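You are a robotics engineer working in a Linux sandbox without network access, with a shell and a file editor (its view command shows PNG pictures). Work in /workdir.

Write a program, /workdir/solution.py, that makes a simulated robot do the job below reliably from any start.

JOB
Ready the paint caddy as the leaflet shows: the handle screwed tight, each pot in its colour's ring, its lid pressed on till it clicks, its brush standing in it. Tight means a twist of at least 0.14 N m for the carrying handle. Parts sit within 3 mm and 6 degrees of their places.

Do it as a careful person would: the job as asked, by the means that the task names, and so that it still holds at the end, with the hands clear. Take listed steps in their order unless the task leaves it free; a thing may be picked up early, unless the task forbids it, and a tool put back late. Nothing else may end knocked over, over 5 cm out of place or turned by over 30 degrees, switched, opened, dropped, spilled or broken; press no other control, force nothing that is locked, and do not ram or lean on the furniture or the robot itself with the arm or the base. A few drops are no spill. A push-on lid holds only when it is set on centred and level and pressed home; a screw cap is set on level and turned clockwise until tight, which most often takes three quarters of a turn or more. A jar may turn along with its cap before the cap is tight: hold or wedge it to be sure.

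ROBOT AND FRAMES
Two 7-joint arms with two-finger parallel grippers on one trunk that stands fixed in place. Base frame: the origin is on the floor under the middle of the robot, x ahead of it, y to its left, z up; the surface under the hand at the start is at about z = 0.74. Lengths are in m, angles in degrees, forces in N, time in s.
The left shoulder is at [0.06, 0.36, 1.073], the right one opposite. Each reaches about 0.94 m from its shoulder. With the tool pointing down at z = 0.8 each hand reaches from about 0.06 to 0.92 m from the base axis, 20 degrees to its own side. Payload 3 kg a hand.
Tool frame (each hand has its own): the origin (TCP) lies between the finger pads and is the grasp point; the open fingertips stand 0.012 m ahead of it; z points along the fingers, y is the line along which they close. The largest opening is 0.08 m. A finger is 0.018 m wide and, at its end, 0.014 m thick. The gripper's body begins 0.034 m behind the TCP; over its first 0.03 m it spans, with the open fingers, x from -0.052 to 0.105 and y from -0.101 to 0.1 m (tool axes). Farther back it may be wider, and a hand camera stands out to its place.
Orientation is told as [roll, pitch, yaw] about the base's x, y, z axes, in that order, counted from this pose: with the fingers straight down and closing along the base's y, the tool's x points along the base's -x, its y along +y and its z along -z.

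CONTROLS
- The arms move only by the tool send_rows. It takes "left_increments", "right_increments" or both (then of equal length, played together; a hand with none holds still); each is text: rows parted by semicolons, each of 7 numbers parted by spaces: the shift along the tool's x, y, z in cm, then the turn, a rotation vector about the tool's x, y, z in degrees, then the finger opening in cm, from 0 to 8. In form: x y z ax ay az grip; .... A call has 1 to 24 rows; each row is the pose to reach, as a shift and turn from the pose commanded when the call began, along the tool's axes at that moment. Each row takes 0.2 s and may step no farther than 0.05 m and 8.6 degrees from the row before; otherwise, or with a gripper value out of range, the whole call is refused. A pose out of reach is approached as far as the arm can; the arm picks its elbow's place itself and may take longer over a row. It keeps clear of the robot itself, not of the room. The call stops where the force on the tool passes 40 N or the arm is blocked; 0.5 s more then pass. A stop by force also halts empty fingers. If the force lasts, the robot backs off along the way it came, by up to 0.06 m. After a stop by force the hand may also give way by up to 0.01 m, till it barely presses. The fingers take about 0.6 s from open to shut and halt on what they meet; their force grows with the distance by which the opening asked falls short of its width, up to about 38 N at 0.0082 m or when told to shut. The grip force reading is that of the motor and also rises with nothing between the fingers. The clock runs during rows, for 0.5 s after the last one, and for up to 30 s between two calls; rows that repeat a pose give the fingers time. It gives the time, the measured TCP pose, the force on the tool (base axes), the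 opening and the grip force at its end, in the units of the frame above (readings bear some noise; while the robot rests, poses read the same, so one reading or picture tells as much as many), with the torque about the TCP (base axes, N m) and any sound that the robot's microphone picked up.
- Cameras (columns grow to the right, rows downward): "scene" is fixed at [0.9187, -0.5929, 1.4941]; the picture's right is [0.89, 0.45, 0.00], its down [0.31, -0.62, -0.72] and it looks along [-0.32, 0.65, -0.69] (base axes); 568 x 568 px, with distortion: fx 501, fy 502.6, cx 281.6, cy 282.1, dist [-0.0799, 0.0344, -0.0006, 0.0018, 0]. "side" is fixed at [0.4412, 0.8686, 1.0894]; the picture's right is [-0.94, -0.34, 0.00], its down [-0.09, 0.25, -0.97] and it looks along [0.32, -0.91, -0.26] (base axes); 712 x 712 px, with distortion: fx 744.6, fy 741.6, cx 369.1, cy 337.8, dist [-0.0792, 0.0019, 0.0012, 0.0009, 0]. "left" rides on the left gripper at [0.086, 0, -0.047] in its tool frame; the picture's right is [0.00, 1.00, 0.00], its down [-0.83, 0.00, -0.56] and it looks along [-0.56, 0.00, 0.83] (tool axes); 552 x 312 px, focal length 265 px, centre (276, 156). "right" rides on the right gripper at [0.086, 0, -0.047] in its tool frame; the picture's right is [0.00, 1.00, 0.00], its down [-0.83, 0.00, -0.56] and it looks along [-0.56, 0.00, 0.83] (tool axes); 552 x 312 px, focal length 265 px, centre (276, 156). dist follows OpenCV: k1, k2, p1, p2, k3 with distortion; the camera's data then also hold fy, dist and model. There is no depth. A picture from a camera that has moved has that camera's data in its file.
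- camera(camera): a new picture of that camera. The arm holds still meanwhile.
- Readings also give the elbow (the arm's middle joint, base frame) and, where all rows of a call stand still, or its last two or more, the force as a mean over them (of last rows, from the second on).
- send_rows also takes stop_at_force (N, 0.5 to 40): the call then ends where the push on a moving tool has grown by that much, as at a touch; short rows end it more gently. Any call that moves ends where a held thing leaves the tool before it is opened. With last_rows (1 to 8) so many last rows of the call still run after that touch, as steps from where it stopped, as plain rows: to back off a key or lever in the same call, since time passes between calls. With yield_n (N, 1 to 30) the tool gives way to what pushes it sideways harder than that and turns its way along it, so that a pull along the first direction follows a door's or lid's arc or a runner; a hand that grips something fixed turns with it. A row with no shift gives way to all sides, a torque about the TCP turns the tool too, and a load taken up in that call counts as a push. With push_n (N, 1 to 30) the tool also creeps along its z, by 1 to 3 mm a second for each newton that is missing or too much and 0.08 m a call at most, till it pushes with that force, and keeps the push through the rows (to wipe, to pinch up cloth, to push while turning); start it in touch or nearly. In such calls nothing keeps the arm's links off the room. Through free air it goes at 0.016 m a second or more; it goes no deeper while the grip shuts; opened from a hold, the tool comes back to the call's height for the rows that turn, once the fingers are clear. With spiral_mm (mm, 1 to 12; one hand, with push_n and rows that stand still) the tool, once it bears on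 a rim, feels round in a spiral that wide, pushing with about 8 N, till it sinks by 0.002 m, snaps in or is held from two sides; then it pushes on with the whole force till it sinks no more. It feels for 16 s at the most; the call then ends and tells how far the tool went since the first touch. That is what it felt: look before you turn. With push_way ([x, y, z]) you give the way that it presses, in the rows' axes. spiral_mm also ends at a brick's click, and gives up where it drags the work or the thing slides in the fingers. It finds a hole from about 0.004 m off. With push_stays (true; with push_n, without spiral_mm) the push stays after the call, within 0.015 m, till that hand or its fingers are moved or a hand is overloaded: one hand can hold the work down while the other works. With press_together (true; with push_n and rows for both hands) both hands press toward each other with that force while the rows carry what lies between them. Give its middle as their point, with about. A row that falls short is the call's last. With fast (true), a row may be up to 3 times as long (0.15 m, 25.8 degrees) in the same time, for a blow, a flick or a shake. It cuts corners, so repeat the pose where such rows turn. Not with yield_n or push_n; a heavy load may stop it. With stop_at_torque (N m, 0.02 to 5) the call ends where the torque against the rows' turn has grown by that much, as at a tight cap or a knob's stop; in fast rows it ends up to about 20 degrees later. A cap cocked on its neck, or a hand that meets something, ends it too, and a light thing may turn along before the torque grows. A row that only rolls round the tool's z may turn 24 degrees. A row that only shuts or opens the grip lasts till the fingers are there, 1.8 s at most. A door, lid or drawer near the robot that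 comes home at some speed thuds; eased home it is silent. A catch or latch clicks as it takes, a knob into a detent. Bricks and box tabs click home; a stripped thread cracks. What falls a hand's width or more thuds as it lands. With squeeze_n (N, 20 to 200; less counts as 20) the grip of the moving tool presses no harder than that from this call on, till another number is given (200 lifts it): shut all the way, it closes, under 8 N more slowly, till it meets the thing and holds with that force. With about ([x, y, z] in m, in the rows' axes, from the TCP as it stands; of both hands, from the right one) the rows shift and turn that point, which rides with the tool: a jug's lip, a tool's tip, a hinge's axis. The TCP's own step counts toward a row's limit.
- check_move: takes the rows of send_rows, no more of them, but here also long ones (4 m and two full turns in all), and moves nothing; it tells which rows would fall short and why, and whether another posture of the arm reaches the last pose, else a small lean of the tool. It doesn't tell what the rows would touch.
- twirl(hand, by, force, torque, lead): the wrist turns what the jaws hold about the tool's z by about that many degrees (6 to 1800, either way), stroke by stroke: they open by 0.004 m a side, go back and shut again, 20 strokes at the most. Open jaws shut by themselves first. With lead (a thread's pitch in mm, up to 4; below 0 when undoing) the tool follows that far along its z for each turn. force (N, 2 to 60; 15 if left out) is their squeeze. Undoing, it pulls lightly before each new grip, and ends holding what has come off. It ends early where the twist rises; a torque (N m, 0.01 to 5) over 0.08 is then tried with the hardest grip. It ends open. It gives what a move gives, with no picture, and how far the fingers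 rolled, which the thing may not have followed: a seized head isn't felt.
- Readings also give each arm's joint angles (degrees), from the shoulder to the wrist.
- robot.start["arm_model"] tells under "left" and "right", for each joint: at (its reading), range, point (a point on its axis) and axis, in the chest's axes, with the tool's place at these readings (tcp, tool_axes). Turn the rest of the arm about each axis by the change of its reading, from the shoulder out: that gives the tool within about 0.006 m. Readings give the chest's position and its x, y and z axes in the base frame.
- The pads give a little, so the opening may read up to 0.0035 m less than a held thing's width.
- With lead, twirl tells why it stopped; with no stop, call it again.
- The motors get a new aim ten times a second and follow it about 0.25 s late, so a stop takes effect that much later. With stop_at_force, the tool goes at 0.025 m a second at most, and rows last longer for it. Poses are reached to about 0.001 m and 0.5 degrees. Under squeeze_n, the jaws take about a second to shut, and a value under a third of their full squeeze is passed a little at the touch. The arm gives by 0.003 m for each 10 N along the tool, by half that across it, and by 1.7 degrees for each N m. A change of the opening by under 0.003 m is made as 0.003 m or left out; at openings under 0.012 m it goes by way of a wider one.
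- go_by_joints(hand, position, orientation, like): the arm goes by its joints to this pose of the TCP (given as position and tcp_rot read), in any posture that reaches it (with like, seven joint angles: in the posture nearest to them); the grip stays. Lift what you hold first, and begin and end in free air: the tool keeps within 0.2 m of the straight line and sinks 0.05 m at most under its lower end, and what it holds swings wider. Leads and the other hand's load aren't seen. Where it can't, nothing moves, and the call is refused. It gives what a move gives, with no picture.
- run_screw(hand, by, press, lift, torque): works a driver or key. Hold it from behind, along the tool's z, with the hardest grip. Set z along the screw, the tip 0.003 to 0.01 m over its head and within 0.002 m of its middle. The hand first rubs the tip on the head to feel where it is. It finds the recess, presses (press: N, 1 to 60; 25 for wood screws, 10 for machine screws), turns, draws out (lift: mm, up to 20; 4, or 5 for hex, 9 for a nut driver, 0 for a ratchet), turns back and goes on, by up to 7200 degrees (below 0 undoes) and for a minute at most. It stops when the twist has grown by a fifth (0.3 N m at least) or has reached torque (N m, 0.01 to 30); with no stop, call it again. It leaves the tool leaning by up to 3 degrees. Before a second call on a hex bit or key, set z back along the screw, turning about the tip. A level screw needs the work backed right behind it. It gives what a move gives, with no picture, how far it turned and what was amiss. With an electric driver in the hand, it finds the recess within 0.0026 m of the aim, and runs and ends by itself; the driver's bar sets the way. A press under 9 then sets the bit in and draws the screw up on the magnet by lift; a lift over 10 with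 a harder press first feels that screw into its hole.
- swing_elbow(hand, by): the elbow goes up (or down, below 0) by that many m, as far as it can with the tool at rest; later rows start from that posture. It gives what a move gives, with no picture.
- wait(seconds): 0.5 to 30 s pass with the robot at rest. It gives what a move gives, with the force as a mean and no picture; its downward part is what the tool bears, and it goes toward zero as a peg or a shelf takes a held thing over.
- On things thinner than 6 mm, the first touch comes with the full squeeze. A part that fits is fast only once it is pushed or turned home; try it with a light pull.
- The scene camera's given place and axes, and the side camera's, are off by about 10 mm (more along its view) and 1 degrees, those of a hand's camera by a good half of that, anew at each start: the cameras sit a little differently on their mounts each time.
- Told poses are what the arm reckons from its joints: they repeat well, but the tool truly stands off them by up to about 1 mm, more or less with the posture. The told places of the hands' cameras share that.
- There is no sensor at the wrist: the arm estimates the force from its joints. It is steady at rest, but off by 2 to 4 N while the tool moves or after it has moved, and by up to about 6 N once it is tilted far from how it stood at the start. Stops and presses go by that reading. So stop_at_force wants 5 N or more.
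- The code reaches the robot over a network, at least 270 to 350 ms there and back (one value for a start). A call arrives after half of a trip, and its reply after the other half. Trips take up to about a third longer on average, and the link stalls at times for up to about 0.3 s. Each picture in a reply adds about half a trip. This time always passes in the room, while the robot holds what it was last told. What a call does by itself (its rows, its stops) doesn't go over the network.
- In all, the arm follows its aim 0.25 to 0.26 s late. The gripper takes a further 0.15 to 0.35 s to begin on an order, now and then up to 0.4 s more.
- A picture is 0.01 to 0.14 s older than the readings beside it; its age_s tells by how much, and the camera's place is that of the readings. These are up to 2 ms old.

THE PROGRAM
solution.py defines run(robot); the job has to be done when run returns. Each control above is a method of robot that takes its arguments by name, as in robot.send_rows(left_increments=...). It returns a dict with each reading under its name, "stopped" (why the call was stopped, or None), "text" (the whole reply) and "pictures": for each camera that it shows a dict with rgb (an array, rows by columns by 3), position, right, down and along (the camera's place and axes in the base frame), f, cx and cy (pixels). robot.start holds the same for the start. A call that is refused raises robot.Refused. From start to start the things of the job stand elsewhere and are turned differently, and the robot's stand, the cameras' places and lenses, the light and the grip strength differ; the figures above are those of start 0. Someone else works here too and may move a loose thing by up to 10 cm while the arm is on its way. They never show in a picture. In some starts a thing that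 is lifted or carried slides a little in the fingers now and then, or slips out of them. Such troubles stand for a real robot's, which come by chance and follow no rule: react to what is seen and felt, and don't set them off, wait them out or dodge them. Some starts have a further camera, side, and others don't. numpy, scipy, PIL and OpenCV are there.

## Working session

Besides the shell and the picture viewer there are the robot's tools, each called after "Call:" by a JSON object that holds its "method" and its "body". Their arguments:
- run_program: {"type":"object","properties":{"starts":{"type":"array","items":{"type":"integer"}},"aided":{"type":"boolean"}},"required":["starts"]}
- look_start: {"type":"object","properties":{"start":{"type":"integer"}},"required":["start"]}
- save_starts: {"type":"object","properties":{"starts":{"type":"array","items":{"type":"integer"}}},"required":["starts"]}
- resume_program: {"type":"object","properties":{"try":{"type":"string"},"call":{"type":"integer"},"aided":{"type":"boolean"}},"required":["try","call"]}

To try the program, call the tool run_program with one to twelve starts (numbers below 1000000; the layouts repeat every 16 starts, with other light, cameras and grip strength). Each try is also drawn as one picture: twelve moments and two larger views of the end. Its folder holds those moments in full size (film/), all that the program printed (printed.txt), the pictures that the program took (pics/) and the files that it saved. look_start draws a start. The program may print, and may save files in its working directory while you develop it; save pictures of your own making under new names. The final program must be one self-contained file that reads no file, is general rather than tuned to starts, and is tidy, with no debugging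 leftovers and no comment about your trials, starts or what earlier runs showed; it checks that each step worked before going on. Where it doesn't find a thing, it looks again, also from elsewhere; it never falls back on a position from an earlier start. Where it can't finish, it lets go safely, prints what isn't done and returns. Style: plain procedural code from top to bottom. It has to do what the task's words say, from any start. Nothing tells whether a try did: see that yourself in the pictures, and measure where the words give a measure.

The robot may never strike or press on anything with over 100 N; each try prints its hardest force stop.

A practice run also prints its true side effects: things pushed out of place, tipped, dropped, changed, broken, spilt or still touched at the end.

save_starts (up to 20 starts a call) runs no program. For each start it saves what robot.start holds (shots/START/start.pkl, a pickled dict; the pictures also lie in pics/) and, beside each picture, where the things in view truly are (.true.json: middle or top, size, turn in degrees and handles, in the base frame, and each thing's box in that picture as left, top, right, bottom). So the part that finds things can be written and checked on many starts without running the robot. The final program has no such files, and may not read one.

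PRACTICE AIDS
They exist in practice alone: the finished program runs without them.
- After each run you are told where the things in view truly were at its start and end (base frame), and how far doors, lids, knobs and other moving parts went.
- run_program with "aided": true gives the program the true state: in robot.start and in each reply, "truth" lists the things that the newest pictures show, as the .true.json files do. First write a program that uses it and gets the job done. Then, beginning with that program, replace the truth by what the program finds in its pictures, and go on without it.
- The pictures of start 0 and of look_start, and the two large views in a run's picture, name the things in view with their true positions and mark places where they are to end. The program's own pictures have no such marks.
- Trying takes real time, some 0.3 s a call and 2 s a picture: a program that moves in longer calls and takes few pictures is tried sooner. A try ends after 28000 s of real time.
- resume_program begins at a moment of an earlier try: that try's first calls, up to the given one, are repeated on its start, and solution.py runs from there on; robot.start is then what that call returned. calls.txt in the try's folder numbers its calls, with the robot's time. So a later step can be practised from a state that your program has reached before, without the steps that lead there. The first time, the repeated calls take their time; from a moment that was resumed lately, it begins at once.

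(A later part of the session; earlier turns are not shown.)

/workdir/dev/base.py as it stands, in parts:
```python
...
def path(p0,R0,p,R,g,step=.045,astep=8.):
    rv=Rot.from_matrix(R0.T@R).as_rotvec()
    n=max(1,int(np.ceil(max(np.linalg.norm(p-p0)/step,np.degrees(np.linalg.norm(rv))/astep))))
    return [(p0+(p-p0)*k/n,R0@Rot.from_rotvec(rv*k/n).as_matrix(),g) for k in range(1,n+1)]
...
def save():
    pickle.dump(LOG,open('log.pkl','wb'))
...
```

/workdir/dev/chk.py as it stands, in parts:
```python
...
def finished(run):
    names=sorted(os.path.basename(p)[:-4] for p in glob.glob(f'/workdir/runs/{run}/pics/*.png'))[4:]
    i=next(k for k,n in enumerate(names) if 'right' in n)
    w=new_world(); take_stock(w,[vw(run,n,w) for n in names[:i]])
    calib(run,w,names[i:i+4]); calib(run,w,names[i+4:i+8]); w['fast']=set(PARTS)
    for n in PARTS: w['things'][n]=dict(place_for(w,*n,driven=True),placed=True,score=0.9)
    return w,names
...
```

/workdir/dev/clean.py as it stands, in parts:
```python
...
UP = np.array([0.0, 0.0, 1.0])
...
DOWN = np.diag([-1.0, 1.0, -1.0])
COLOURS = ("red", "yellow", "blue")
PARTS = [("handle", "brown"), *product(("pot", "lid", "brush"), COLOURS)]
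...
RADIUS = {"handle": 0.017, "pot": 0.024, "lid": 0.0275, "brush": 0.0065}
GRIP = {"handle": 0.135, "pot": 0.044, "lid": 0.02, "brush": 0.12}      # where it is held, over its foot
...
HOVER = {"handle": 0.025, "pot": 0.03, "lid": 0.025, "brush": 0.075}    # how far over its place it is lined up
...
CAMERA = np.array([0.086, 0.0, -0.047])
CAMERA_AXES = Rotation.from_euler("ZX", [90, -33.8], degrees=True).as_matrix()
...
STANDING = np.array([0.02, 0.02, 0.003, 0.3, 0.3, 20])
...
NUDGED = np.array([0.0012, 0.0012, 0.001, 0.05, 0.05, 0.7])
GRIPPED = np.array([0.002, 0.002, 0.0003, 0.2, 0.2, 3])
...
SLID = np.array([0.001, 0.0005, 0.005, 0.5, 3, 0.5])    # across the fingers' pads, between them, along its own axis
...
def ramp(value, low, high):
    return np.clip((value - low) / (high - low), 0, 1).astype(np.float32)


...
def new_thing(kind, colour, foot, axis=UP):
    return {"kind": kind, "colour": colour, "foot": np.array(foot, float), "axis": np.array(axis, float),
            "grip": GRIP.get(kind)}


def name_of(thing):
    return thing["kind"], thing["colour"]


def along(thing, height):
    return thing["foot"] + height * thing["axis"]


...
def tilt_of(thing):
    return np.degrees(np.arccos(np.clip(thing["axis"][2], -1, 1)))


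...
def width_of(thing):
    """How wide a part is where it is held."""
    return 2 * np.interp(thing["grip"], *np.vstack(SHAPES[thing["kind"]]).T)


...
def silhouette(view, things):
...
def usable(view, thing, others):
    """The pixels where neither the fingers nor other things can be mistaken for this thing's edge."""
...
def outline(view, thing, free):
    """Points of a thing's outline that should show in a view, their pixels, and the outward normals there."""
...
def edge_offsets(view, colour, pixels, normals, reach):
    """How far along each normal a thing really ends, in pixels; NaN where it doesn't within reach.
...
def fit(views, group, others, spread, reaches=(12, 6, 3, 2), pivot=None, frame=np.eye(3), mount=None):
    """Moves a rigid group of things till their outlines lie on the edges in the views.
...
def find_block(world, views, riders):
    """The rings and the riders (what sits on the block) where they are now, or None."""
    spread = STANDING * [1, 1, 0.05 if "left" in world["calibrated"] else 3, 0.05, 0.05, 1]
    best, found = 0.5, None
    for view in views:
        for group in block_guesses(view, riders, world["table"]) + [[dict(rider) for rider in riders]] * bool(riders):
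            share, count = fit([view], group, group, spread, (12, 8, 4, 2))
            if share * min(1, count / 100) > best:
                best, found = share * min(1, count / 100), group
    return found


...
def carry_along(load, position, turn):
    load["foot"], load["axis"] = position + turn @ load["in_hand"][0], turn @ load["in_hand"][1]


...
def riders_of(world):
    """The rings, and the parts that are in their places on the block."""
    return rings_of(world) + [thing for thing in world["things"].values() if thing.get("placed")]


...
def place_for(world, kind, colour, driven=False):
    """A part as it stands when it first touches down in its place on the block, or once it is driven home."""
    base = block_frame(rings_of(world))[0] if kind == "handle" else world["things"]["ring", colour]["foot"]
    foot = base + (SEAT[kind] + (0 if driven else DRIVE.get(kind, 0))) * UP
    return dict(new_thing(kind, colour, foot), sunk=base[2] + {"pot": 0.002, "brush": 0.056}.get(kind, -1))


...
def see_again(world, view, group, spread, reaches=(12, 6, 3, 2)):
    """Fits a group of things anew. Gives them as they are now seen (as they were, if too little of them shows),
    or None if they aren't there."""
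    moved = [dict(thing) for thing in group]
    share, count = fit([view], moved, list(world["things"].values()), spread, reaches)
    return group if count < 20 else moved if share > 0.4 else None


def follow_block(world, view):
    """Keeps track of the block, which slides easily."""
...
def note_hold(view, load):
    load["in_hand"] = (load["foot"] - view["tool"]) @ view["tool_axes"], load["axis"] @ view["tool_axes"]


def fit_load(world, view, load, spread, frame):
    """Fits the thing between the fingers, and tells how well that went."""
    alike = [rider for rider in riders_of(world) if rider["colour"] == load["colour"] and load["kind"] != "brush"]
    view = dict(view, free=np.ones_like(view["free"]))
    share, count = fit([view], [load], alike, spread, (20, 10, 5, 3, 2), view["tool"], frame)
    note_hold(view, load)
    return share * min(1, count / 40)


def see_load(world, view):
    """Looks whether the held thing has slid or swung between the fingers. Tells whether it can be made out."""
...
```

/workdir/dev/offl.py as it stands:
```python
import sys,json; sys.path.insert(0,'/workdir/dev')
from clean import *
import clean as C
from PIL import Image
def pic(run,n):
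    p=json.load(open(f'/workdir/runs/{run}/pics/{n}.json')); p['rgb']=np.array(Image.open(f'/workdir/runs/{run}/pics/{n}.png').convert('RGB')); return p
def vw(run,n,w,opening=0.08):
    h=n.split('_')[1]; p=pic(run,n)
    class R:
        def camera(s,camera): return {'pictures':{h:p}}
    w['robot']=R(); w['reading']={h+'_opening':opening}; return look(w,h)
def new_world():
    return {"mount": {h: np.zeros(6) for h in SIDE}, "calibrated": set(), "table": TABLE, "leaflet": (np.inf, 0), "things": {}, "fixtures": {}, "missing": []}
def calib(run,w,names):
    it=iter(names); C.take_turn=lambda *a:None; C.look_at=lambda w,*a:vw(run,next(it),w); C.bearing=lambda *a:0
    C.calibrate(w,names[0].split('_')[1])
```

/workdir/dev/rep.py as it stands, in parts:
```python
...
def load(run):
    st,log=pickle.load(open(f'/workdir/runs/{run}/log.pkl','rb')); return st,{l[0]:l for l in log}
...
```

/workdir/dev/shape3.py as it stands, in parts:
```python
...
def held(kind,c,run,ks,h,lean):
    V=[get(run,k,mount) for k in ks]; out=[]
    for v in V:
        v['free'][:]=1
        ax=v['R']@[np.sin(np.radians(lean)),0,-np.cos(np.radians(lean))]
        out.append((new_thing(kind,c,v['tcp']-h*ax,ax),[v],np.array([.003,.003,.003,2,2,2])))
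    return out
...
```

View /workdir/dev/m4011.png

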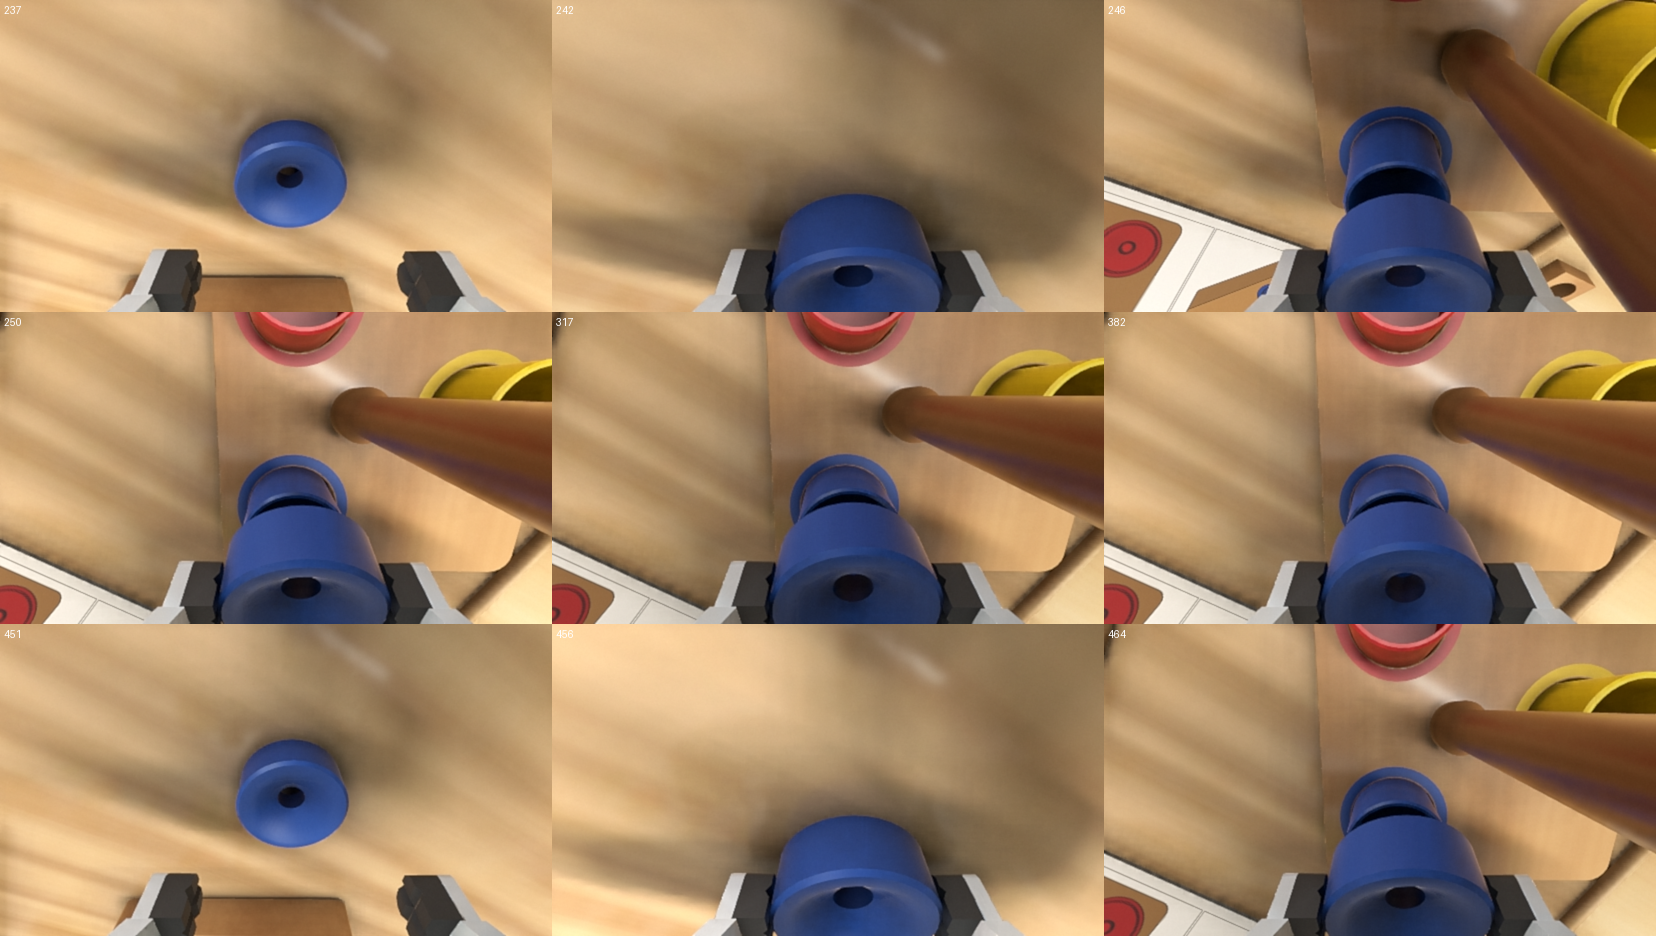

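```bash
cd /workdir && cat > dev/a4011.py <<'E'
import sys; sys.path.insert(0,'/workdir/dev')
from chk import *
run='037_start4011'
w,names=finished(run)
print(w['mount'])
for c in COLOURS:
    del w['things']['brush',c]; del w['things']['lid',c]
def P(v):
    return (v['tool']*1e3).round(1), Rotation.from_matrix(v['tool_axes']@DOWN).as_euler('xyz',degrees=True).round(1)
for n in ['237','242','246','248','250','317','382','435','451','456','460','462','464','514']:
    print(n,*P(vw(run,n+'_left',w,0.054)))
def ih(l): return 'foot %s slant %.1f y %.1f'%((l['in_hand'][0]*1e3).round(1),np.degrees(np.arctan2(l['in_hand'][1][0],-l['in_hand'][1][2])),57.3*l['in_hand'][1][1])
for first,rest in (('242',['246','248','250','317','382','435']),('456',['460','462','464'])):
    v=vw(run,first+'_left',w,0.054)
    lid=new_thing('lid','blue',v['tool']-0.02*UP); lid['sunk']=0
    print(first,fit_load(w,v,lid,np.array([.003,.003,.002,.2,.2,3]),np.eye(3)),ih(lid),lid['foot'])
    w['load']=w['things']['lid','blue']=lid
    r=find_block(w,[vw(run,'206_left',w,0.06)],riders_of(w))
    if r:
        for x in r: w['things'][name_of(x)].update(x)
    for n in rest:
        v=vw(run,n+'_left',w,0.054)
        ok=see_load(w,v); 
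        try: follow_block(w,v)
        except Exception as e: print(e)
        print(n,ok,ih(lid),'tilt %.1f'%tilt_of(lid),'off',((lid['foot']-place_for(w,'lid','blue')['foot'])*1e3).round(1), w['things']['ring','blue']['foot'].round(4))
E
python3 dev/a4011.py
```

```text
{'left': array([-8.81092036e-03,  5.60507935e-05,  1.53100292e-03,  6.78197942e-03,
       -2.18378319e-03, -4.59589602e-03]), 'right': array([ 0.00411197, -0.00076092, -0.0028615 ,  0.00773966, -0.00334247,
        0.00067475])}
237 [520.6 118.8 814.4] [ 0.2 -0.4 29.8]
242 [521.1 117.  760.6] [-0.1 -0.2 29.9]
246 [785.3 172.3 847. ] [-0.  -0.9 30.2]
248 [786.6 173.1 842.8] [-0.5  7.7 30.1]
250 [787.9 173.2 840.6] [-0.  17.6 30.2]
317 [788.5 173.8 841.2] [-0.3 18.  30.2]
382 [787.4 174.2 840.9] [ 0.  17.6 30.4]
435 [524.7 122.  805. ] [ 0.  17.9 30. ]
451 [520.7 119.8 815.6] [ 0.1 -0.7 30. ]
456 [519.8 118.7 761. ] [-0.2 -0.5 30. ]
460 [786.  171.6 848.4] [-0.1 -0.8 29.9]
462 [787.1 173.5 841.8] [-0.7  7.1 29.8]
464 [787.  173.9 844.5] [ 0.  18.  29.9]
514 [784.5 172.1 876.2] [-0.1 18.3 29.8]
242 0.5591397849462365 foot [ 2.4  0.3 17. ] slant -0.2 y -0.2 [0.51897895 0.116013   0.74355681]
246 True foot [ 0.1 -0.2 15.9] slant 12.4 y -0.2 tilt 13.2 off [ 1.   1.  30.6] [0.7846 0.1712 0.7701]
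248 True foot [ 0.1 -0.2 15.9] slant 12.4 y -0.2 tilt 4.7 off [ 0.2  0.2 26.6] [0.7846 0.1715 0.7699]
250 True foot [ 0.1 -0.2 15.9] slant 12.4 y -0.2 tilt 5.2 off [-0.8 -1.  25. ] [0.7846 0.1716 0.77  ]
317 True foot [ 0.1 -0.2 15.9] slant 12.4 y -0.2 tilt 5.6 off [-0.4 -0.6 25.8] [0.7846 0.1716 0.7698]
382 True foot [-1.  -0.4 15.3] slant 14.0 y -0.2 tilt 3.6 off [-0.1  0.6 25.7] [0.7845 0.1714 0.7698]
435 True foot [-1.  -0.4 15.3] slant 14.0 y -0.2 tilt 3.9 off [-262.9  -51.6  -10.2] [0.7845 0.1714 0.7698]
456 0.5483870967741935 foot [ 3.8 -0.3 16.4] slant -0.4 y -0.2 [0.51678478 0.11649533 0.74452766]
460 True foot [ 0.9 -0.2 16.2] slant 11.5 y -0.3 tilt 12.3 off [ 0.9 -0.3 31.4] [0.7847 0.1714 0.7702]
462 True foot [ 0.9 -0.2 16.2] slant 11.5 y -0.3 tilt 4.4 off [ 0.1  0.5 25.4] [0.7847 0.1713 0.7698]
464 True foot [ 0.9 -0.2 16.2] slant 11.5 y -0.3 tilt 6.5 off [-2.6 -0.6 28.6] [0.7846 0.1714 0.7702]
```

```bash
cd /workdir && cat > dev/b4011.py <<'E'
import sys; sys.path.insert(0,'/workdir/dev')
from chk import *
run='037_start4011'
w,names=finished(run)
for c in COLOURS:
    del w['things']['brush',c]; del w['things']['lid',c]
def ih(l): return 'foot %s slant %.1f y %.1f'%((l['in_hand'][0]*1e3).round(1),np.degrees(np.arctan2(l['in_hand'][1][0],-l['in_hand'][1][2])),57.3*l['in_hand'][1][1])
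def draw(n,v,t,K=3):
    im=cv2.resize(pic(run,n+'_left')['rgb'],None,fx=K,fy=K,interpolation=cv2.INTER_CUBIC)
    v=dict(v,free=np.ones_like(v['free']))
    pts,px,nr=outline(v,t,usable(v,t,[]))
    off=edge_offsets(v,t['colour'],px,nr,5)
    for p,q,o in zip(px,nr,off):
        cv2.circle(im,tuple(np.int32((p+.5)*K)),2,(255,0,0),-1)
        if np.isfinite(o): cv2.circle(im,tuple(np.int32((p+o*q+.5)*K)),2,(0,255,0),-1)
    return im[100*K:,170*K:430*K]
out=[]
v=vw(run,'237_left',w,0.073)
lid=new_thing('lid','blue',[.5195,.117,.7405]); print(fit([v],[lid],[],STANDING*[1,1,.3,1,1,1],(20,10,5,3,2)),lid['foot']); out.append(draw('237',v,lid))
v=vw(run,'242_left',w,0.054); note_hold(v,lid); print(ih(lid)); out.append(draw('242',v,lid))
print(fit_load(w,v,lid,GRIPPED,np.eye(3)),ih(lid)); out.append(draw('242',v,lid))
w['load']=lid
v=vw(run,'246_left',w,0.054); see_load(w,v); print(ih(lid)); out.append(draw('246',v,lid))
Image.fromarray(np.vstack([np.hstack(out[:2]),np.hstack(out[2:])])).save('dev/m4011b.png')
E
python3 dev/b4011.py
```

```text
(np.float64(0.9827586206896551), 116) [0.52143202 0.11711797 0.74064287]
foot [-0.3  0.  19.9] slant -0.2 y -0.1
0.6666666666666666 foot [-0.5 -0.  20.1] slant -0.1 y -0.2
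foot [-2.3 -0.3 15.1] slant 20.6 y 0.0
```

View /workdir/dev/m4011b.png

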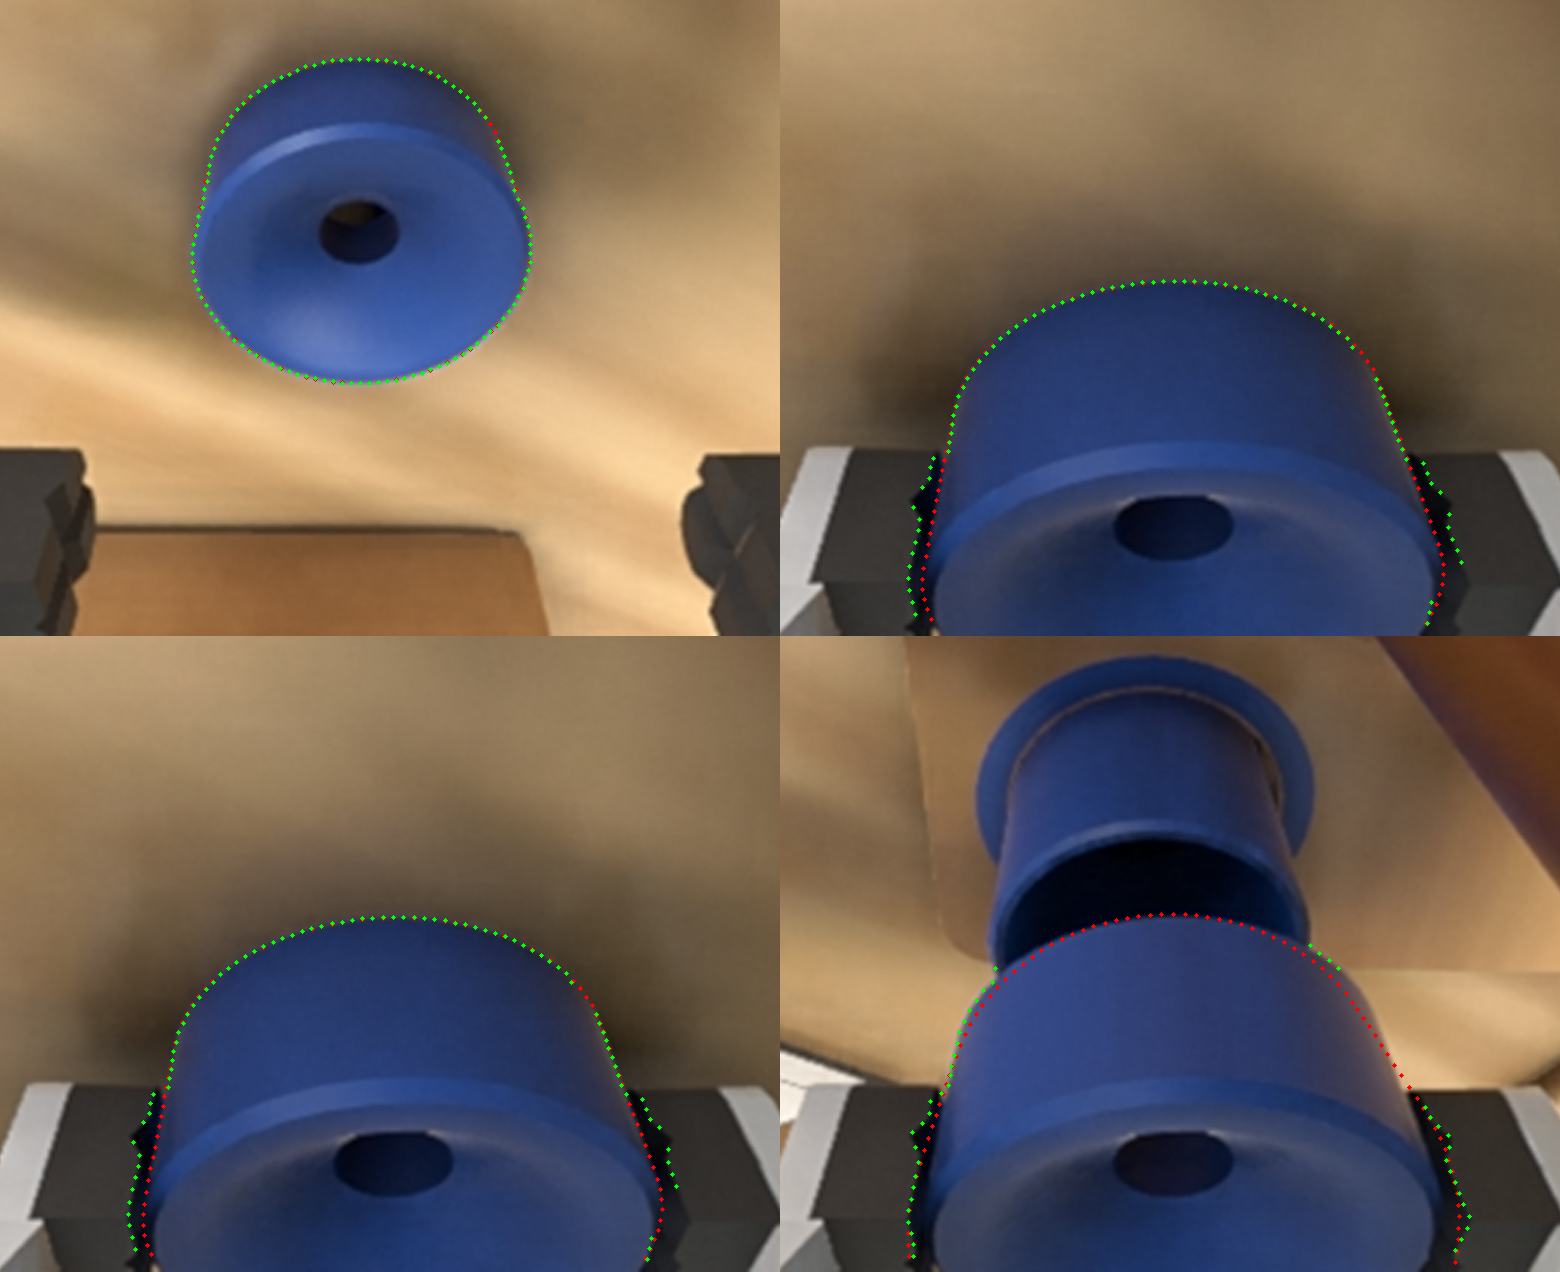

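```bash
cd /workdir && cat runs/037_start4011/pics/246_left.json | head -40 | tr -d '\n ' ; echo; ls runs/*/log.pkl | wc -l; ls runs/*/log.pkl | cut -d/ -f2 | tr '\n' ' '; echo; cat dev/rep.py; ls runs | cut -d_ -f1 | uniq -c | tr '\n' ';'; nproc; free -g | head -2
python3 - <<'E'
from PIL import Image; import numpy as np
im=np.array(Image.open('/workdir/runs/037_start4011/pics/246_left.png').convert('RGB'))
for y in (260,275,295): print(y,[tuple(int(c) for c in im[y,x]) for x in range(208,232,2)])
print([tuple(int(c) for c in im[y,296]) for y in range(150,204,4)])
E
```

```text
{"position":[0.7104,0.1287,0.8927],"right":[-0.5035,0.864,-0.0008],"down":[0.7103,0.4144,0.5689],"along":[0.4918,0.2859,-0.8224],"f":264.9,"cx":276.0,"cy":156.0,"age_s":0.025}
53
002_start1 003_start1 004_start1 005_start1 006_start1 007_start10 008_start1 009_start1 012_start1 013_start0 013_start11 013_start14 013_start8 014_start14 014_start8 015_start2 016_start3 016_start4 016_start5 017_start6 017_start7 018_start12 018_start9 019_start13 020_start13 021_start15 021_start16 022_start16 023_start13 024_start17 024_start18 024_start19 024_start20 024_start21 024_start22 026_start19 026_start20 026_start23 027_start1015 027_start1016 027_start1017 027_start1018 027_start1019 027_start1020 027_start1021 027_start1022 027_start1023 027_start1024 030_start52721 035_start1016 035_start1019 035_start2001 035_start3002 
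import sys,pickle,time; sys.path.insert(0,'/workdir/dev')
import clean as C
from clean import *
NAMES = {'pot': '%s paint pot', 'lid': '%s funnel lid', 'brush': 'stubby %s brush', 'handle': 'carrying handle%.0s'}
def load(run):
    st,log=pickle.load(open(f'/workdir/runs/{run}/log.pkl','rb')); return st,{l[0]:l for l in log}
def cams(log): return [n for n,l in log.items() if l[1]=='camera']
def picture(log,n):
    l=log[n]; h=l[2]['camera']; p=dict(l[3]['pictures'][h]); p['rgb']=cv2.imdecode(p['rgb'],-1); return h,p
def world(log,n):
    w=pickle.loads(log[n][4]); w.setdefault('leaflet',(np.inf,0)); w.setdefault('fast',set()); return w
def view(log,n,mount=None):
    h,p=picture(log,n); w=world(log,n)
    if mount is not None: w['mount'][h]=mount
    class R:
        def camera(s,camera): return {'pictures':{h:p}}
    w['robot']=R(); return look(w,h)
def truth(log,ns):
    t={}
    for n in ns: t.update({x['name']:x for x in log[n][3].get('truth',[])})
    return t
def show(w,tr):
    for (k,c),t in w['things'].items():
        if k!='ring':
            x=tr.get(NAMES[k]%c); print('  ',c,k,'placed' if t.get('placed') else '',(t['foot']*1000).round(1),'tilt %.1f'%tilt_of(t),x and ((along(t,HEIGHT[k]/2)-x['centre'])*1000).round(1))
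def draw(log,n,v,things,others=None,scale=2):
    im=cv2.resize(picture(log,n)[1]['rgb'],None,fx=scale,fy=scale,interpolation=cv2.INTER_CUBIC)[...,::-1].copy()
    for t in things:
        pts,px,nr=outline(v,t,usable(v,t,others or things))
        if not len(px): continue
        off=edge_offsets(v,t['colour'],px,nr,3)
        for p,o in zip(px,off): cv2.circle(im,tuple(np.int32((p+0.5)*scale)),1,(0,255,0) if abs(o)<1.2 else (0,0,0) if np.isnan(o) else (255,0,255),-1)
    return im
      1 002;      1 003;      1 004;      1 005;      1 006;      1 007;      1 008;      1 009;      1 012;      4 013;      2 014;      1 015;      3 016;      2 017;      2 018;      1 019;      1 020;      2 021;      1 022;      1 023;      6 024;      1 025;      3 026;     10 027;     10 028;     12 029;      1 030;      8 031;      1 032;      1 033;      1 034;      4 035;      8 036;      8 037;2
               total        used        free      shared  buff/cache   available
Mem:               3           0           3           0           0           3
260 [(55, 50, 46), (54, 48, 45), (52, 48, 45), (51, 46, 43), (51, 47, 44), (50, 46, 48), (10, 13, 26), (3, 11, 35), (42, 55, 94), (43, 59, 105), (56, 69, 117), (63, 75, 126)]
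275 [(59, 54, 51), (58, 53, 50), (58, 53, 50), (56, 50, 49), (32, 30, 33), (0, 0, 7), (16, 21, 43), (32, 44, 79), (27, 45, 88), (37, 60, 112), (41, 66, 123), (42, 67, 124)]
295 [(53, 50, 47), (54, 52, 50), (44, 44, 47), (14, 18, 28), (12, 16, 30), (10, 18, 35), (7, 15, 34), (51, 58, 79), (57, 64, 86), (56, 63, 87), (58, 65, 90), (58, 65, 91)]
[(32, 48, 94), (31, 48, 94), (30, 45, 90), (44, 63, 116), (18, 30, 60), (0, 1, 5), (2, 3, 10), (2, 3, 11), (0, 3, 12), (1, 3, 12), (1, 4, 15), (49, 60, 102), (48, 60, 110), (47, 61, 111)]
```

```bash
cd /workdir && cat > dev/heldset.py <<'E'
"""Collects (close look, grip picture, held pictures) from unaided runs."""
import sys,pickle; sys.path.insert(0,'/workdir/dev')
from chk import *
from multiprocessing import Pool
def tool(run,n):
    p=json.load(open(f'/workdir/runs/{run}/pics/{n}.json'))
    told=Rotation.from_matrix(np.array([p["right"],p["down"],p["along"]]).T).as_matrix()@CAMERA_AXES.T
    return p['position']-told@CAMERA
def one(run):
    try: w,names=finished(run)
    except Exception as e: print(run,'ERR',e); return []
    out=[]; T=[tool(run,n) for n in names]; hand=[n.split('_')[1] for n in names]
    for i in range(12,len(names)-1):
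        if hand[i]!=hand[i-1] or hand[i]!=hand[i+1] or abs(T[i-1][2]-T[i][2]-0.055)>0.006 or np.linalg.norm((T[i]-T[i-1])[:2])>0.015: continue
        v0=vw(run,names[i-1],w,0.073); best=(0.6,None)
        for kind in ('lid','pot','brush','handle'):
            if abs(T[i][2]-GRIP[kind]-0.743)>0.006: continue
            for c in (COLOURS if kind!='handle' else ['brown']):
                t=new_thing(kind,c,T[i]-GRIP[kind]*UP); sp=STANDING*[.2,.2,.3,1,1,1]
                if kind=='brush': t['foot'][2]=0.744; sp[2]=.0002
                v=vw(run,names[i-1],w,2*RADIUS[kind]+0.018)
                s,n=fit([v],[t],[],sp,(12,6,3,2))
                if n>20 and s>best[0]: best=(s,t)
        t=best[1]
        if t is None: continue
        kind=t['kind']; z=place_for(w,*name_of(t))['foot']; held=[]
        for j in range(i+1,len(names)):
            if hand[j]!=hand[i] or np.linalg.norm((T[j]-z)[:2])>0.04 or abs(T[j][2]-z[2]-GRIP[kind]-HOVER[kind])>0.014 or len(held)>2: break
            held.append(names[j])
        if held: out.append(dict(run=run,mount=w['mount'],things=w['things'],thing=t,grip=names[i],held=held))
    print(run,len(out),flush=True); return out
if __name__=='__main__':
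    runs=sorted(os.path.basename(p) for p in glob.glob('runs/0*') if os.path.basename(p)[:3] in ('028','029','031','036','037'))
    with Pool(2) as p: S=sum(p.map(one,runs,1),[])
    pickle.dump(S,open('dev/heldset.pkl','wb')); print(len(S))
E
OMP_NUM_THREADS=1 timeout 560 python3 dev/heldset.py 2>&1 | tr '\n' ';'
```

```text
028_start2001 10;028_start2000 10;028_start2002 10;028_start2003 10;028_start2004 10;028_start2005 10;028_start2006 10;028_start2007 10;028_start2008 10;028_start2009 10;029_start123459 10;029_start2010 10;029_start2012 10;029_start2011 10;029_start2013 10;029_start2014 9;029_start2015 10;029_start31416 10;029_start500006 10;029_start52721 10;029_start77778 10;029_start900013 10;031_start3000 10;031_start3001 10;031_start3002 10;031_start3003 10;031_start3004 10;031_start3005 10;031_start3006 10;031_start3007 10;036_start4000 10;036_start4001 10;036_start4002 10;036_start4003 10;036_start4004 9;036_start4005 10;036_start4006 10;036_start4007 9;037_start4008 9;037_start4009 9;037_start4010 10;037_start4011 10;037_start4012 10;037_start4013 10;037_start4014 9;037_start4015 10;454;
```

```bash
cd /workdir && cat > dev/heldev.py <<'E'
"""Replays take_hold's fit and see_load on the collected pictures."""
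import sys,pickle,copy; sys.path.insert(0,'/workdir/dev')
from chk import *
from multiprocessing import Pool
def slant(l): return np.degrees(np.arctan2(l['in_hand'][1][0],-l['in_hand'][1][2]))
def grad(rgb):
    g=np.log(cv2.GaussianBlur(rgb.astype(np.float32),(0,0),1).sum(2)+30)
    return np.dstack([cv2.Sobel(g,cv2.CV_32F,1,0),cv2.Sobel(g,cv2.CV_32F,0,1)])
def one(s):
    run=s['run']; t=copy.deepcopy(s['thing']); kind,c=name_of(t); w=new_world(); w['mount']=s['mount']; w['calibrated']={'left','right'}
    order=('handle','pot','lid','brush')
    w['things']={n:copy.deepcopy(x) for n,x in s['things'].items() if n[0]=='ring' or order.index(n[0])<order.index(kind)}
    op=width_of(t)-0.001; v=vw(run,s['grip'],w,op); between=v['tool_axes'][:,1]
    t['foot']=t['foot']-between*((along(t,t['grip'])-v['tool'])@between); t['sunk']=0; note_hold(v,t); held=dict(t)
    s0=fit_load(w,v,held,GRIPPED,np.eye(3))
    if s0>0.6: t.update(held)
    t0=dict(t); mask=cv2.erode(silhouette(v,[t]),np.ones((7,7),np.uint8))>0; g0=grad(pic(run,s['grip'])['rgb'])
    w['load']=w['things'][kind,c]=t; res=[]
    for n in s['held']:
        v=vw(run,n,w,op); r=find_block(w,[v],riders_of(w)) if 0 else None
        seen=see_again(w,v,riders_of(w),NUDGED*3,(20,12,6,3,2))
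        for a,b in zip(riders_of(w),seen or []): a.update(b)
        g=grad(pic(run,n)['rgb']); ncc=(g0[mask]*g[mask]).sum()/np.sqrt((g0[mask]**2).sum()*(g[mask]**2).sum())
        p=dict(t0); carry_along(p,v['tool'],v['tool_axes']); s1=fit_load(w,v,p,SLID*1e-4,np.eye(3))
        ok=see_load(w,v); res.append((n,ok,ncc,s1,slant(t)-slant(t0),(t['in_hand'][0]-t0['in_hand'][0])*1e3))
    return run,kind,c,s0,slant(t0),res
if __name__=='__main__':
    S=[s for s in pickle.load(open('dev/heldset.pkl','rb')) if s['thing']['kind'] in sys.argv[1].split(',')]
    with Pool(2) as p: R=p.map(one,S,4)
    pickle.dump(R,open('dev/heldres.pkl','wb'))
    for k,c in PARTS:
        r=[x for x in R if x[1:3]==(k,c)]
        if r: print(k,c,len(r),'grip share pct',np.percentile([x[3] for x in r],[0,10,50]).round(2),'still share',np.percentile([x[5][0][3] for x in r],[0,10,50]).round(2),'ncc',np.percentile([x[5][0][2] for x in r],[0,10,50]).round(2))
    for run,k,c,s0,sl,res in R:
        if any(not r[1] or abs(r[4])>0.01 or r[2]<float(sys.argv[2]) for r in res): print(run,k,c,'%.2f slant %.0f'%(s0,sl),*['| %s %s ncc %.2f still %.2f swing %.1f %s'%(*r[:5],r[5].round(1)) for r in res[:2]])
E
OMP_NUM_THREADS=1 timeout 570 python3 dev/heldev.py lid,pot,brush,handle 0.0
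```

```text
handle brown 46 grip share pct [0.67 0.76 0.89] still share [0.29 0.96 1.08] ncc [0.22 0.47 0.59]
pot red 45 grip share pct [0.81 0.86 0.89] still share [0.73 0.78 0.89] ncc [0.35 0.51 0.7 ]
pot yellow 45 grip share pct [0.7  0.83 0.94] still share [0.79 0.88 0.94] ncc [0.34 0.47 0.67]
pot blue 45 grip share pct [0.27 0.55 0.79] still share [0.54 0.8  0.94] ncc [0.35 0.46 0.73]
lid red 46 grip share pct [0.58 0.72 0.84] still share [0.13 0.6  0.79] ncc [-0.24  0.31  0.86]
lid yellow 46 grip share pct [0.44 0.6  0.8 ] still share [0.03 0.58 0.82] ncc [0.03 0.18 0.82]
lid blue 47 grip share pct [0.17 0.45 0.62] still share [0.08 0.3  0.84] ncc [-0.27  0.22  0.85]
brush red 43 grip share pct [0.72 0.83 0.88] still share [0.71 0.79 0.87] ncc [0.34 0.47 0.93]
brush yellow 46 grip share pct [0.82 0.87 0.91] still share [0.63 0.76 0.88] ncc [0.57 0.84 0.92]
brush blue 45 grip share pct [0.75 0.81 0.89] still share [0.82 0.86 0.9 ] ncc [0.15 0.68 0.87]
028_start2005 lid blue 0.43 slant -20 | 236_left True ncc -0.27 still 0.41 swing 0.1 [ 0.6 -0.3  1.4]
028_start2007 pot yellow 0.95 slant -20 | 190_left True ncc 0.57 still 0.97 swing 0.0 [0. 0. 0.] | 220_left True ncc 0.05 still 0.55 swing -0.3 [ 3.6 -0.2  7. ]
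028_start2009 lid blue 0.76 slant -20 | 198_right True ncc -0.25 still 0.63 swing 0.0 [0. 0. 0.]
029_start123459 lid blue 0.52 slant -20 | 272_left True ncc 0.46 still 0.28 swing -2.5 [ 2.2 -0.2  0.8] | 274_left True ncc 0.49 still 0.22 swing -2.5 [ 2.2 -0.2  0.8]
029_start2010 lid blue 0.46 slant -21 | 263_left True ncc -0.07 still 0.18 swing 1.7 [1.1 0.1 7.6] | 265_left True ncc -0.06 still 0.15 swing 1.7 [1.1 0.1 7.6]
029_start31416 brush yellow 0.91 slant -40 | 316_left True ncc 0.86 still 0.78 swing -1.4 [ 2.4 -0.5 -1.9]
029_start52721 lid blue 0.45 slant -21 | 517_left True ncc 0.61 still 0.39 swing -1.1 [1.3 0.2 0.8]
031_start3000 brush yellow 0.87 slant -30 | 326_left True ncc 0.88 still 0.71 swing -0.9 [ 2.1 -0.5 -0.3]
031_start3003 lid blue 0.78 slant -0 | 226_left True ncc 0.17 still 0.29 swing -0.2 [ 0.2 -0.1  1.6]
031_start3006 lid red 0.88 slant -20 | 209_left True ncc 0.91 still 0.67 swing -2.4 [ 3.  -1.  -1.7] | 211_left True ncc 0.91 still 0.82 swing 0.3 [-0.  -0.1 -0.1]
036_start4003 lid red 0.76 slant -20 | 254_left True ncc 0.04 still 0.19 swing -0.6 [ 2.6 -0.2  8.6]
036_start4003 lid yellow 0.80 slant -21 | 284_left True ncc 0.10 still 0.03 swing -3.4 [ 3.8 -0.1  2.4] | 286_left True ncc 0.11 still 0.02 swing -3.4 [ 3.8 -0.1  2.4]
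036_start4007 brush yellow 0.92 slant -20 | 372_left True ncc 0.57 still 0.63 swing 0.2 [ 4.7  0.8 12.6] | 382_left False ncc -0.02 still 0.18 swing 0.2 [ 4.7  0.8 12.6]
037_start4008 lid yellow 0.71 slant -20 | 230_left True ncc 0.09 still 0.17 swing -1.4 [0.2 0.6 4.2] | 232_left True ncc 0.06 still 0.16 swing -1.4 [0.2 0.6 4.2]
037_start4008 brush yellow 0.97 slant -30 | 311_left True ncc 0.91 still 0.74 swing -0.6 [ 1.6 -0.6  0.2]
037_start4011 lid blue 0.67 slant -0 | 246_left True ncc 0.93 still 0.30 swing 8.6 [ 0.5 -0.  -3.6] | 248_left True ncc 0.91 still 0.29 swing 18.3 [-0.7 -0.2 -4.2]
037_start4011 lid blue 0.72 slant -0 | 460_left True ncc 0.93 still 0.39 swing 8.3 [ 0.4 -0.  -3.6] | 462_left True ncc 0.91 still 0.36 swing 19.1 [-3.6 -1.  -1.5]
037_start4013 handle brown 0.88 slant -1 | 075_left True ncc 0.25 still 0.29 swing 1.5 [ 1.7  1.7 16.9]
037_start4013 lid red 0.87 slant -21 | 271_left True ncc -0.24 still 0.37 swing 0.0 [0. 0. 0.]
037_start4014 lid red 0.79 slant -20 | 222_left True ncc 0.03 still 0.13 swing -0.6 [0.6 0.3 6.1]
```

```bash
cd /workdir && cat > dev/heldshow.py <<'E'
import sys,pickle,copy; sys.path.insert(0,'/workdir/dev')
from chk import *
from PIL import ImageDraw
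S=pickle.load(open('dev/heldset.pkl','rb')); tiles=[]
for key in sys.argv[1:]:
    r,c=key.split(':')
    s=[s for s in S if s['run'].endswith('start'+r) and name_of(s['thing'])==('lid',c)][0]
    for n in (s['grip'],s['held'][0]):
        im=Image.fromarray(pic(s['run'],n)['rgb'][132:,156:416]); ImageDraw.Draw(im).text((2,2),r+' '+n,fill='white'); tiles.append(im)
W=Image.new('RGB',(260*6,180*((len(tiles)+5)//6)))
for i,t in enumerate(tiles): W.paste(t,(260*(i%6),180*(i//6)))
W.save('dev/heldshow.png')
E
python3 dev/heldshow.py 2005:blue 2009:blue 123459:blue 2010:blue 52721:blue 3003:blue 4003:red 4003:yellow 4008:yellow 4013:red 4014:red 3006:red
```

```text
(no output)
```

View /workdir/dev/heldshow.png

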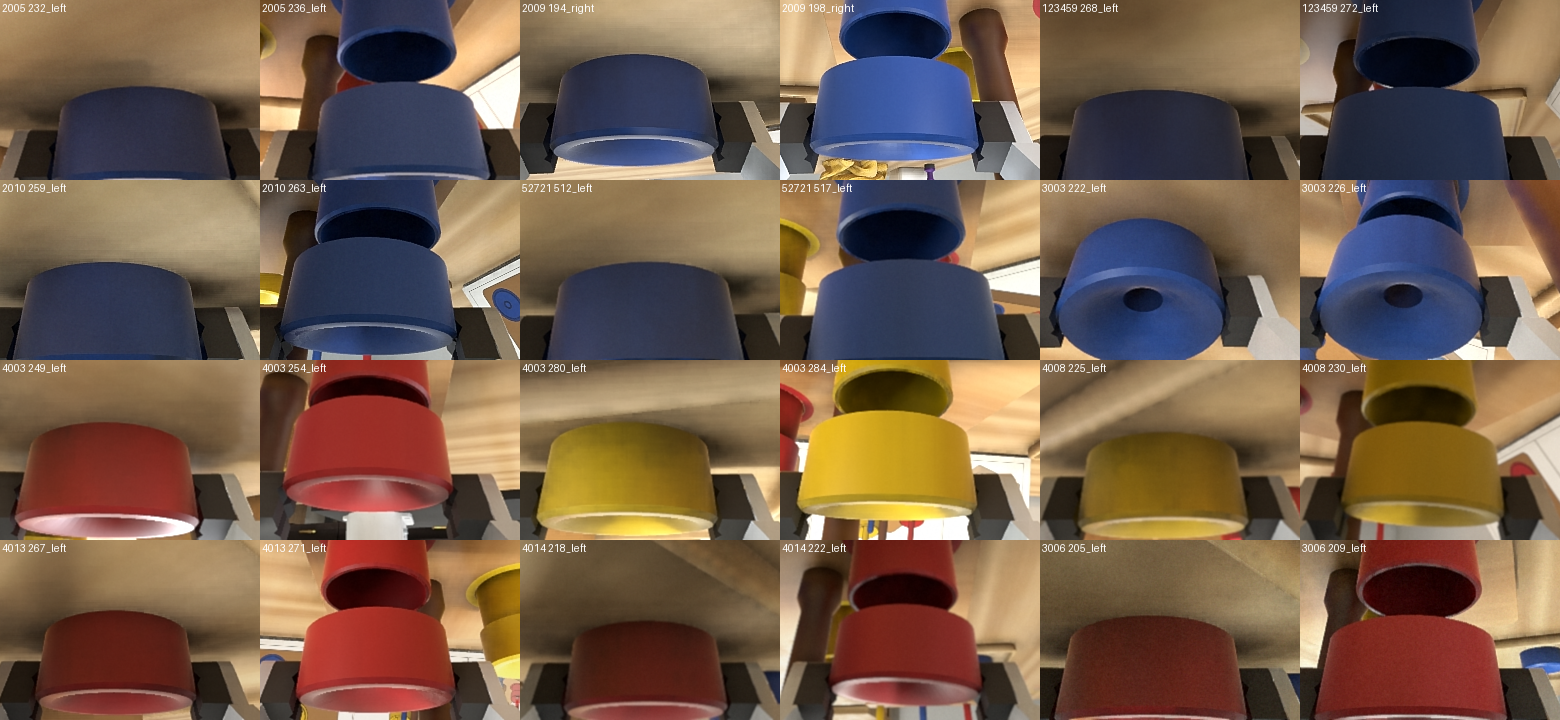

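```bash
cd /workdir && cat dev/ed.py && cp dev/heldres.pkl dev/heldres_v3.pkl && python3 - <<'E'
import sys; sys.path.insert(0,'dev')
p='src/50_steps.py'; s=open(p).read()
old='''    """Fits the thing between the fingers, and tells how well that went."""
    alike = [rider for rider in riders_of(world) if rider["colour"] == load["colour"] and load["kind"] != "brush"]
    view = dict(view, free=np.ones_like(view["free"]))
'''
new='''    """Fits the thing between the fingers, and tells how well that went.
    The black pads take on its tint, so what is much darker than the thing doesn't count as its colour."""
    colour, tone = load["colour"], np.sqrt(view["light"].max(2))
    alike = [rider for rider in riders_of(world) if rider["colour"] == colour and load["kind"] != "brush"]
    own = np.percentile(np.append(tone[silhouette(view, [load]) * view[colour] > 0.5], 1), 75)
    view = {**view, "free": np.ones_like(view["free"]), colour: view[colour] * ramp(tone / own, 0.3, 0.5)}
'''
assert old in s; open(p,'w').write(s.replace(old,new))
E
cat src/*.py > dev/clean.py; OMP_NUM_THREADS=1 timeout 570 python3 dev/heldev.py lid,pot,brush,handle 0.0
```

```text
def sub(path, old, new, count=1):
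    path='/workdir/src/'+path if '/' not in path else path
    s=open(path).read(); assert s.count(old)>=1, (path, old[:60]); open(path,'w').write(s.replace(old,new,count))
def cut(path, start, end, new):
    path='/workdir/src/'+path if '/' not in path else path
    s=open(path).read(); i=s.index(start); j=s.index(end,i) if end else len(s); open(path,'w').write(s[:i]+new+s[j:])
handle brown 46 grip share pct [0.75 0.83 0.95] still share [0.28 1.03 1.14] ncc [0.21 0.47 0.58]
pot red 45 grip share pct [0.77 0.9  0.98] still share [0.79 0.86 0.99] ncc [0.35 0.51 0.71]
pot yellow 45 grip share pct [0.75 0.89 0.98] still share [0.87 0.95 0.99] ncc [0.34 0.47 0.67]
pot blue 45 grip share pct [0.3  0.58 0.83] still share [0.77 0.87 0.98] ncc [0.35 0.46 0.73]
lid red 46 grip share pct [0.7  0.87 0.98] still share [0.14 0.77 0.95] ncc [-0.24  0.31  0.86]
lid yellow 46 grip share pct [0.46 0.61 0.86] still share [0.03 0.53 0.89] ncc [0.02 0.18 0.82]
lid blue 47 grip share pct [0.19 0.48 0.67] still share [0.08 0.39 0.93] ncc [-0.27  0.21  0.85]
brush red 43 grip share pct [0.71 0.78 0.86] still share [0.71 0.75 0.85] ncc [0.34 0.48 0.93]
brush yellow 46 grip share pct [0.74 0.82 0.88] still share [0.61 0.66 0.82] ncc [0.57 0.84 0.92]
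brush blue 45 grip share pct [0.74 0.77 0.85] still share [0.7  0.82 0.88] ncc [0.15 0.68 0.87]
028_start2005 lid blue 0.47 slant -20 | 236_left True ncc -0.27 still 0.47 swing 0.2 [ 0.6 -0.3  1.4]
028_start2007 pot yellow 0.96 slant -20 | 190_left True ncc 0.57 still 0.99 swing 0.0 [0. 0. 0.] | 220_left True ncc 0.05 still 0.58 swing -0.7 [ 3.7 -0.2  6.9]
028_start2009 lid blue 0.85 slant -20 | 198_right True ncc -0.25 still 0.76 swing 0.0 [0. 0. 0.]
029_start123459 lid blue 0.60 slant -20 | 272_left True ncc 0.46 still 0.28 swing -2.5 [ 2.2 -0.2  0.8] | 274_left True ncc 0.49 still 0.22 swing -2.5 [ 2.2 -0.2  0.8]
029_start2010 lid blue 0.59 slant -21 | 263_left True ncc -0.07 still 0.18 swing 1.7 [1.1 0.1 7.6] | 265_left True ncc -0.06 still 0.14 swing 1.7 [1.1 0.1 7.6]
029_start31416 brush yellow 0.85 slant -40 | 316_left True ncc 0.86 still 0.74 swing -1.4 [ 2.4 -0.5 -1.9]
029_start52721 lid blue 0.52 slant -21 | 517_left True ncc 0.61 still 0.39 swing -1.1 [1.3 0.2 0.8]
031_start3000 brush yellow 0.74 slant -30 | 326_left True ncc 0.88 still 0.63 swing -0.9 [ 2.  -0.6 -0.2]
031_start3003 lid blue 0.90 slant -0 | 226_left True ncc 0.17 still 0.38 swing -0.3 [ 0.2 -0.1  1.5]
036_start4003 lid red 0.87 slant -20 | 254_left True ncc 0.04 still 0.19 swing -0.6 [ 2.7 -0.2  8.6]
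036_start4003 lid yellow 0.79 slant -21 | 284_left True ncc 0.10 still 0.03 swing -3.4 [ 3.8 -0.1  2.4] | 286_left True ncc 0.11 still 0.01 swing -3.4 [ 3.8 -0.1  2.4]
036_start4007 brush yellow 0.92 slant -20 | 372_left True ncc 0.57 still 0.63 swing 0.1 [ 4.8  0.8 12.5] | 382_left False ncc -0.02 still 0.18 swing 0.1 [ 4.8  0.8 12.5]
037_start4008 lid yellow 0.81 slant -20 | 230_left True ncc 0.09 still 0.16 swing -1.3 [0.2 0.5 4.2] | 232_left True ncc 0.06 still 0.14 swing -1.3 [0.2 0.5 4.2]
037_start4013 handle brown 0.97 slant -1 | 075_left True ncc 0.25 still 0.28 swing 1.5 [ 1.7  1.7 17. ]
037_start4013 lid red 0.99 slant -21 | 271_left True ncc -0.24 still 0.39 swing 0.0 [0. 0. 0.]
037_start4014 lid red 0.93 slant -20 | 222_left True ncc 0.03 still 0.14 swing -0.7 [0.7 0.3 6.1]
```

```bash
cd /workdir && cat > dev/seq.py <<'E'
import sys,glob,os,json; sys.path.insert(0,'/workdir/dev')
from heldset import tool
run=sys.argv[1]
names=sorted(os.path.basename(p)[:-4] for p in glob.glob(f'/workdir/runs/{run}/pics/*.png'))[4:]
print(' '.join('%s%s(%d,%d,%d)'%(n[:3],n[4],*(tool(run,n)*1000)) for n in names if int(sys.argv[2])<=int(n[:3])<=int(sys.argv[3])))
E
python3 dev/seq.py 037_start4015 190 260; python3 dev/seq.py 036_start4004 130 260
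```

```text
192l(589,341,788) 196l(606,84,828) 206l(604,87,851) 209l(666,-136,819) 214l(665,-134,765) 219l(701,38,848) 230l(702,40,874) 235l(752,-139,820) 244l(582,420,1049) 248l(581,168,1051) 251l(582,-60,1051) 254l(700,-129,820) 258l(700,-126,765)
134l(647,175,902) 142l(647,175,901) 152l(649,174,901) 162l(650,177,952) 166l(655,465,843) 170l(655,464,785) 179l(580,419,1051) 182l(579,168,1050) 185l(580,-60,1051) 189l(740,459,912) 192l(722,520,913) 197l(760,493,821) 206l(580,417,1050) 209l(579,169,1052) 212l(579,-61,1051) 215l(736,458,912) 219l(721,519,914) 223l(579,419,1051) 226l(580,168,1052) 230l(580,-60,1050) 233l(737,460,915) 236l(721,519,912) 241l(758,491,822) 249l(580,419,1051) 253l(580,169,1050) 256l(578,-60,1050) 259l(739,457,911)
```

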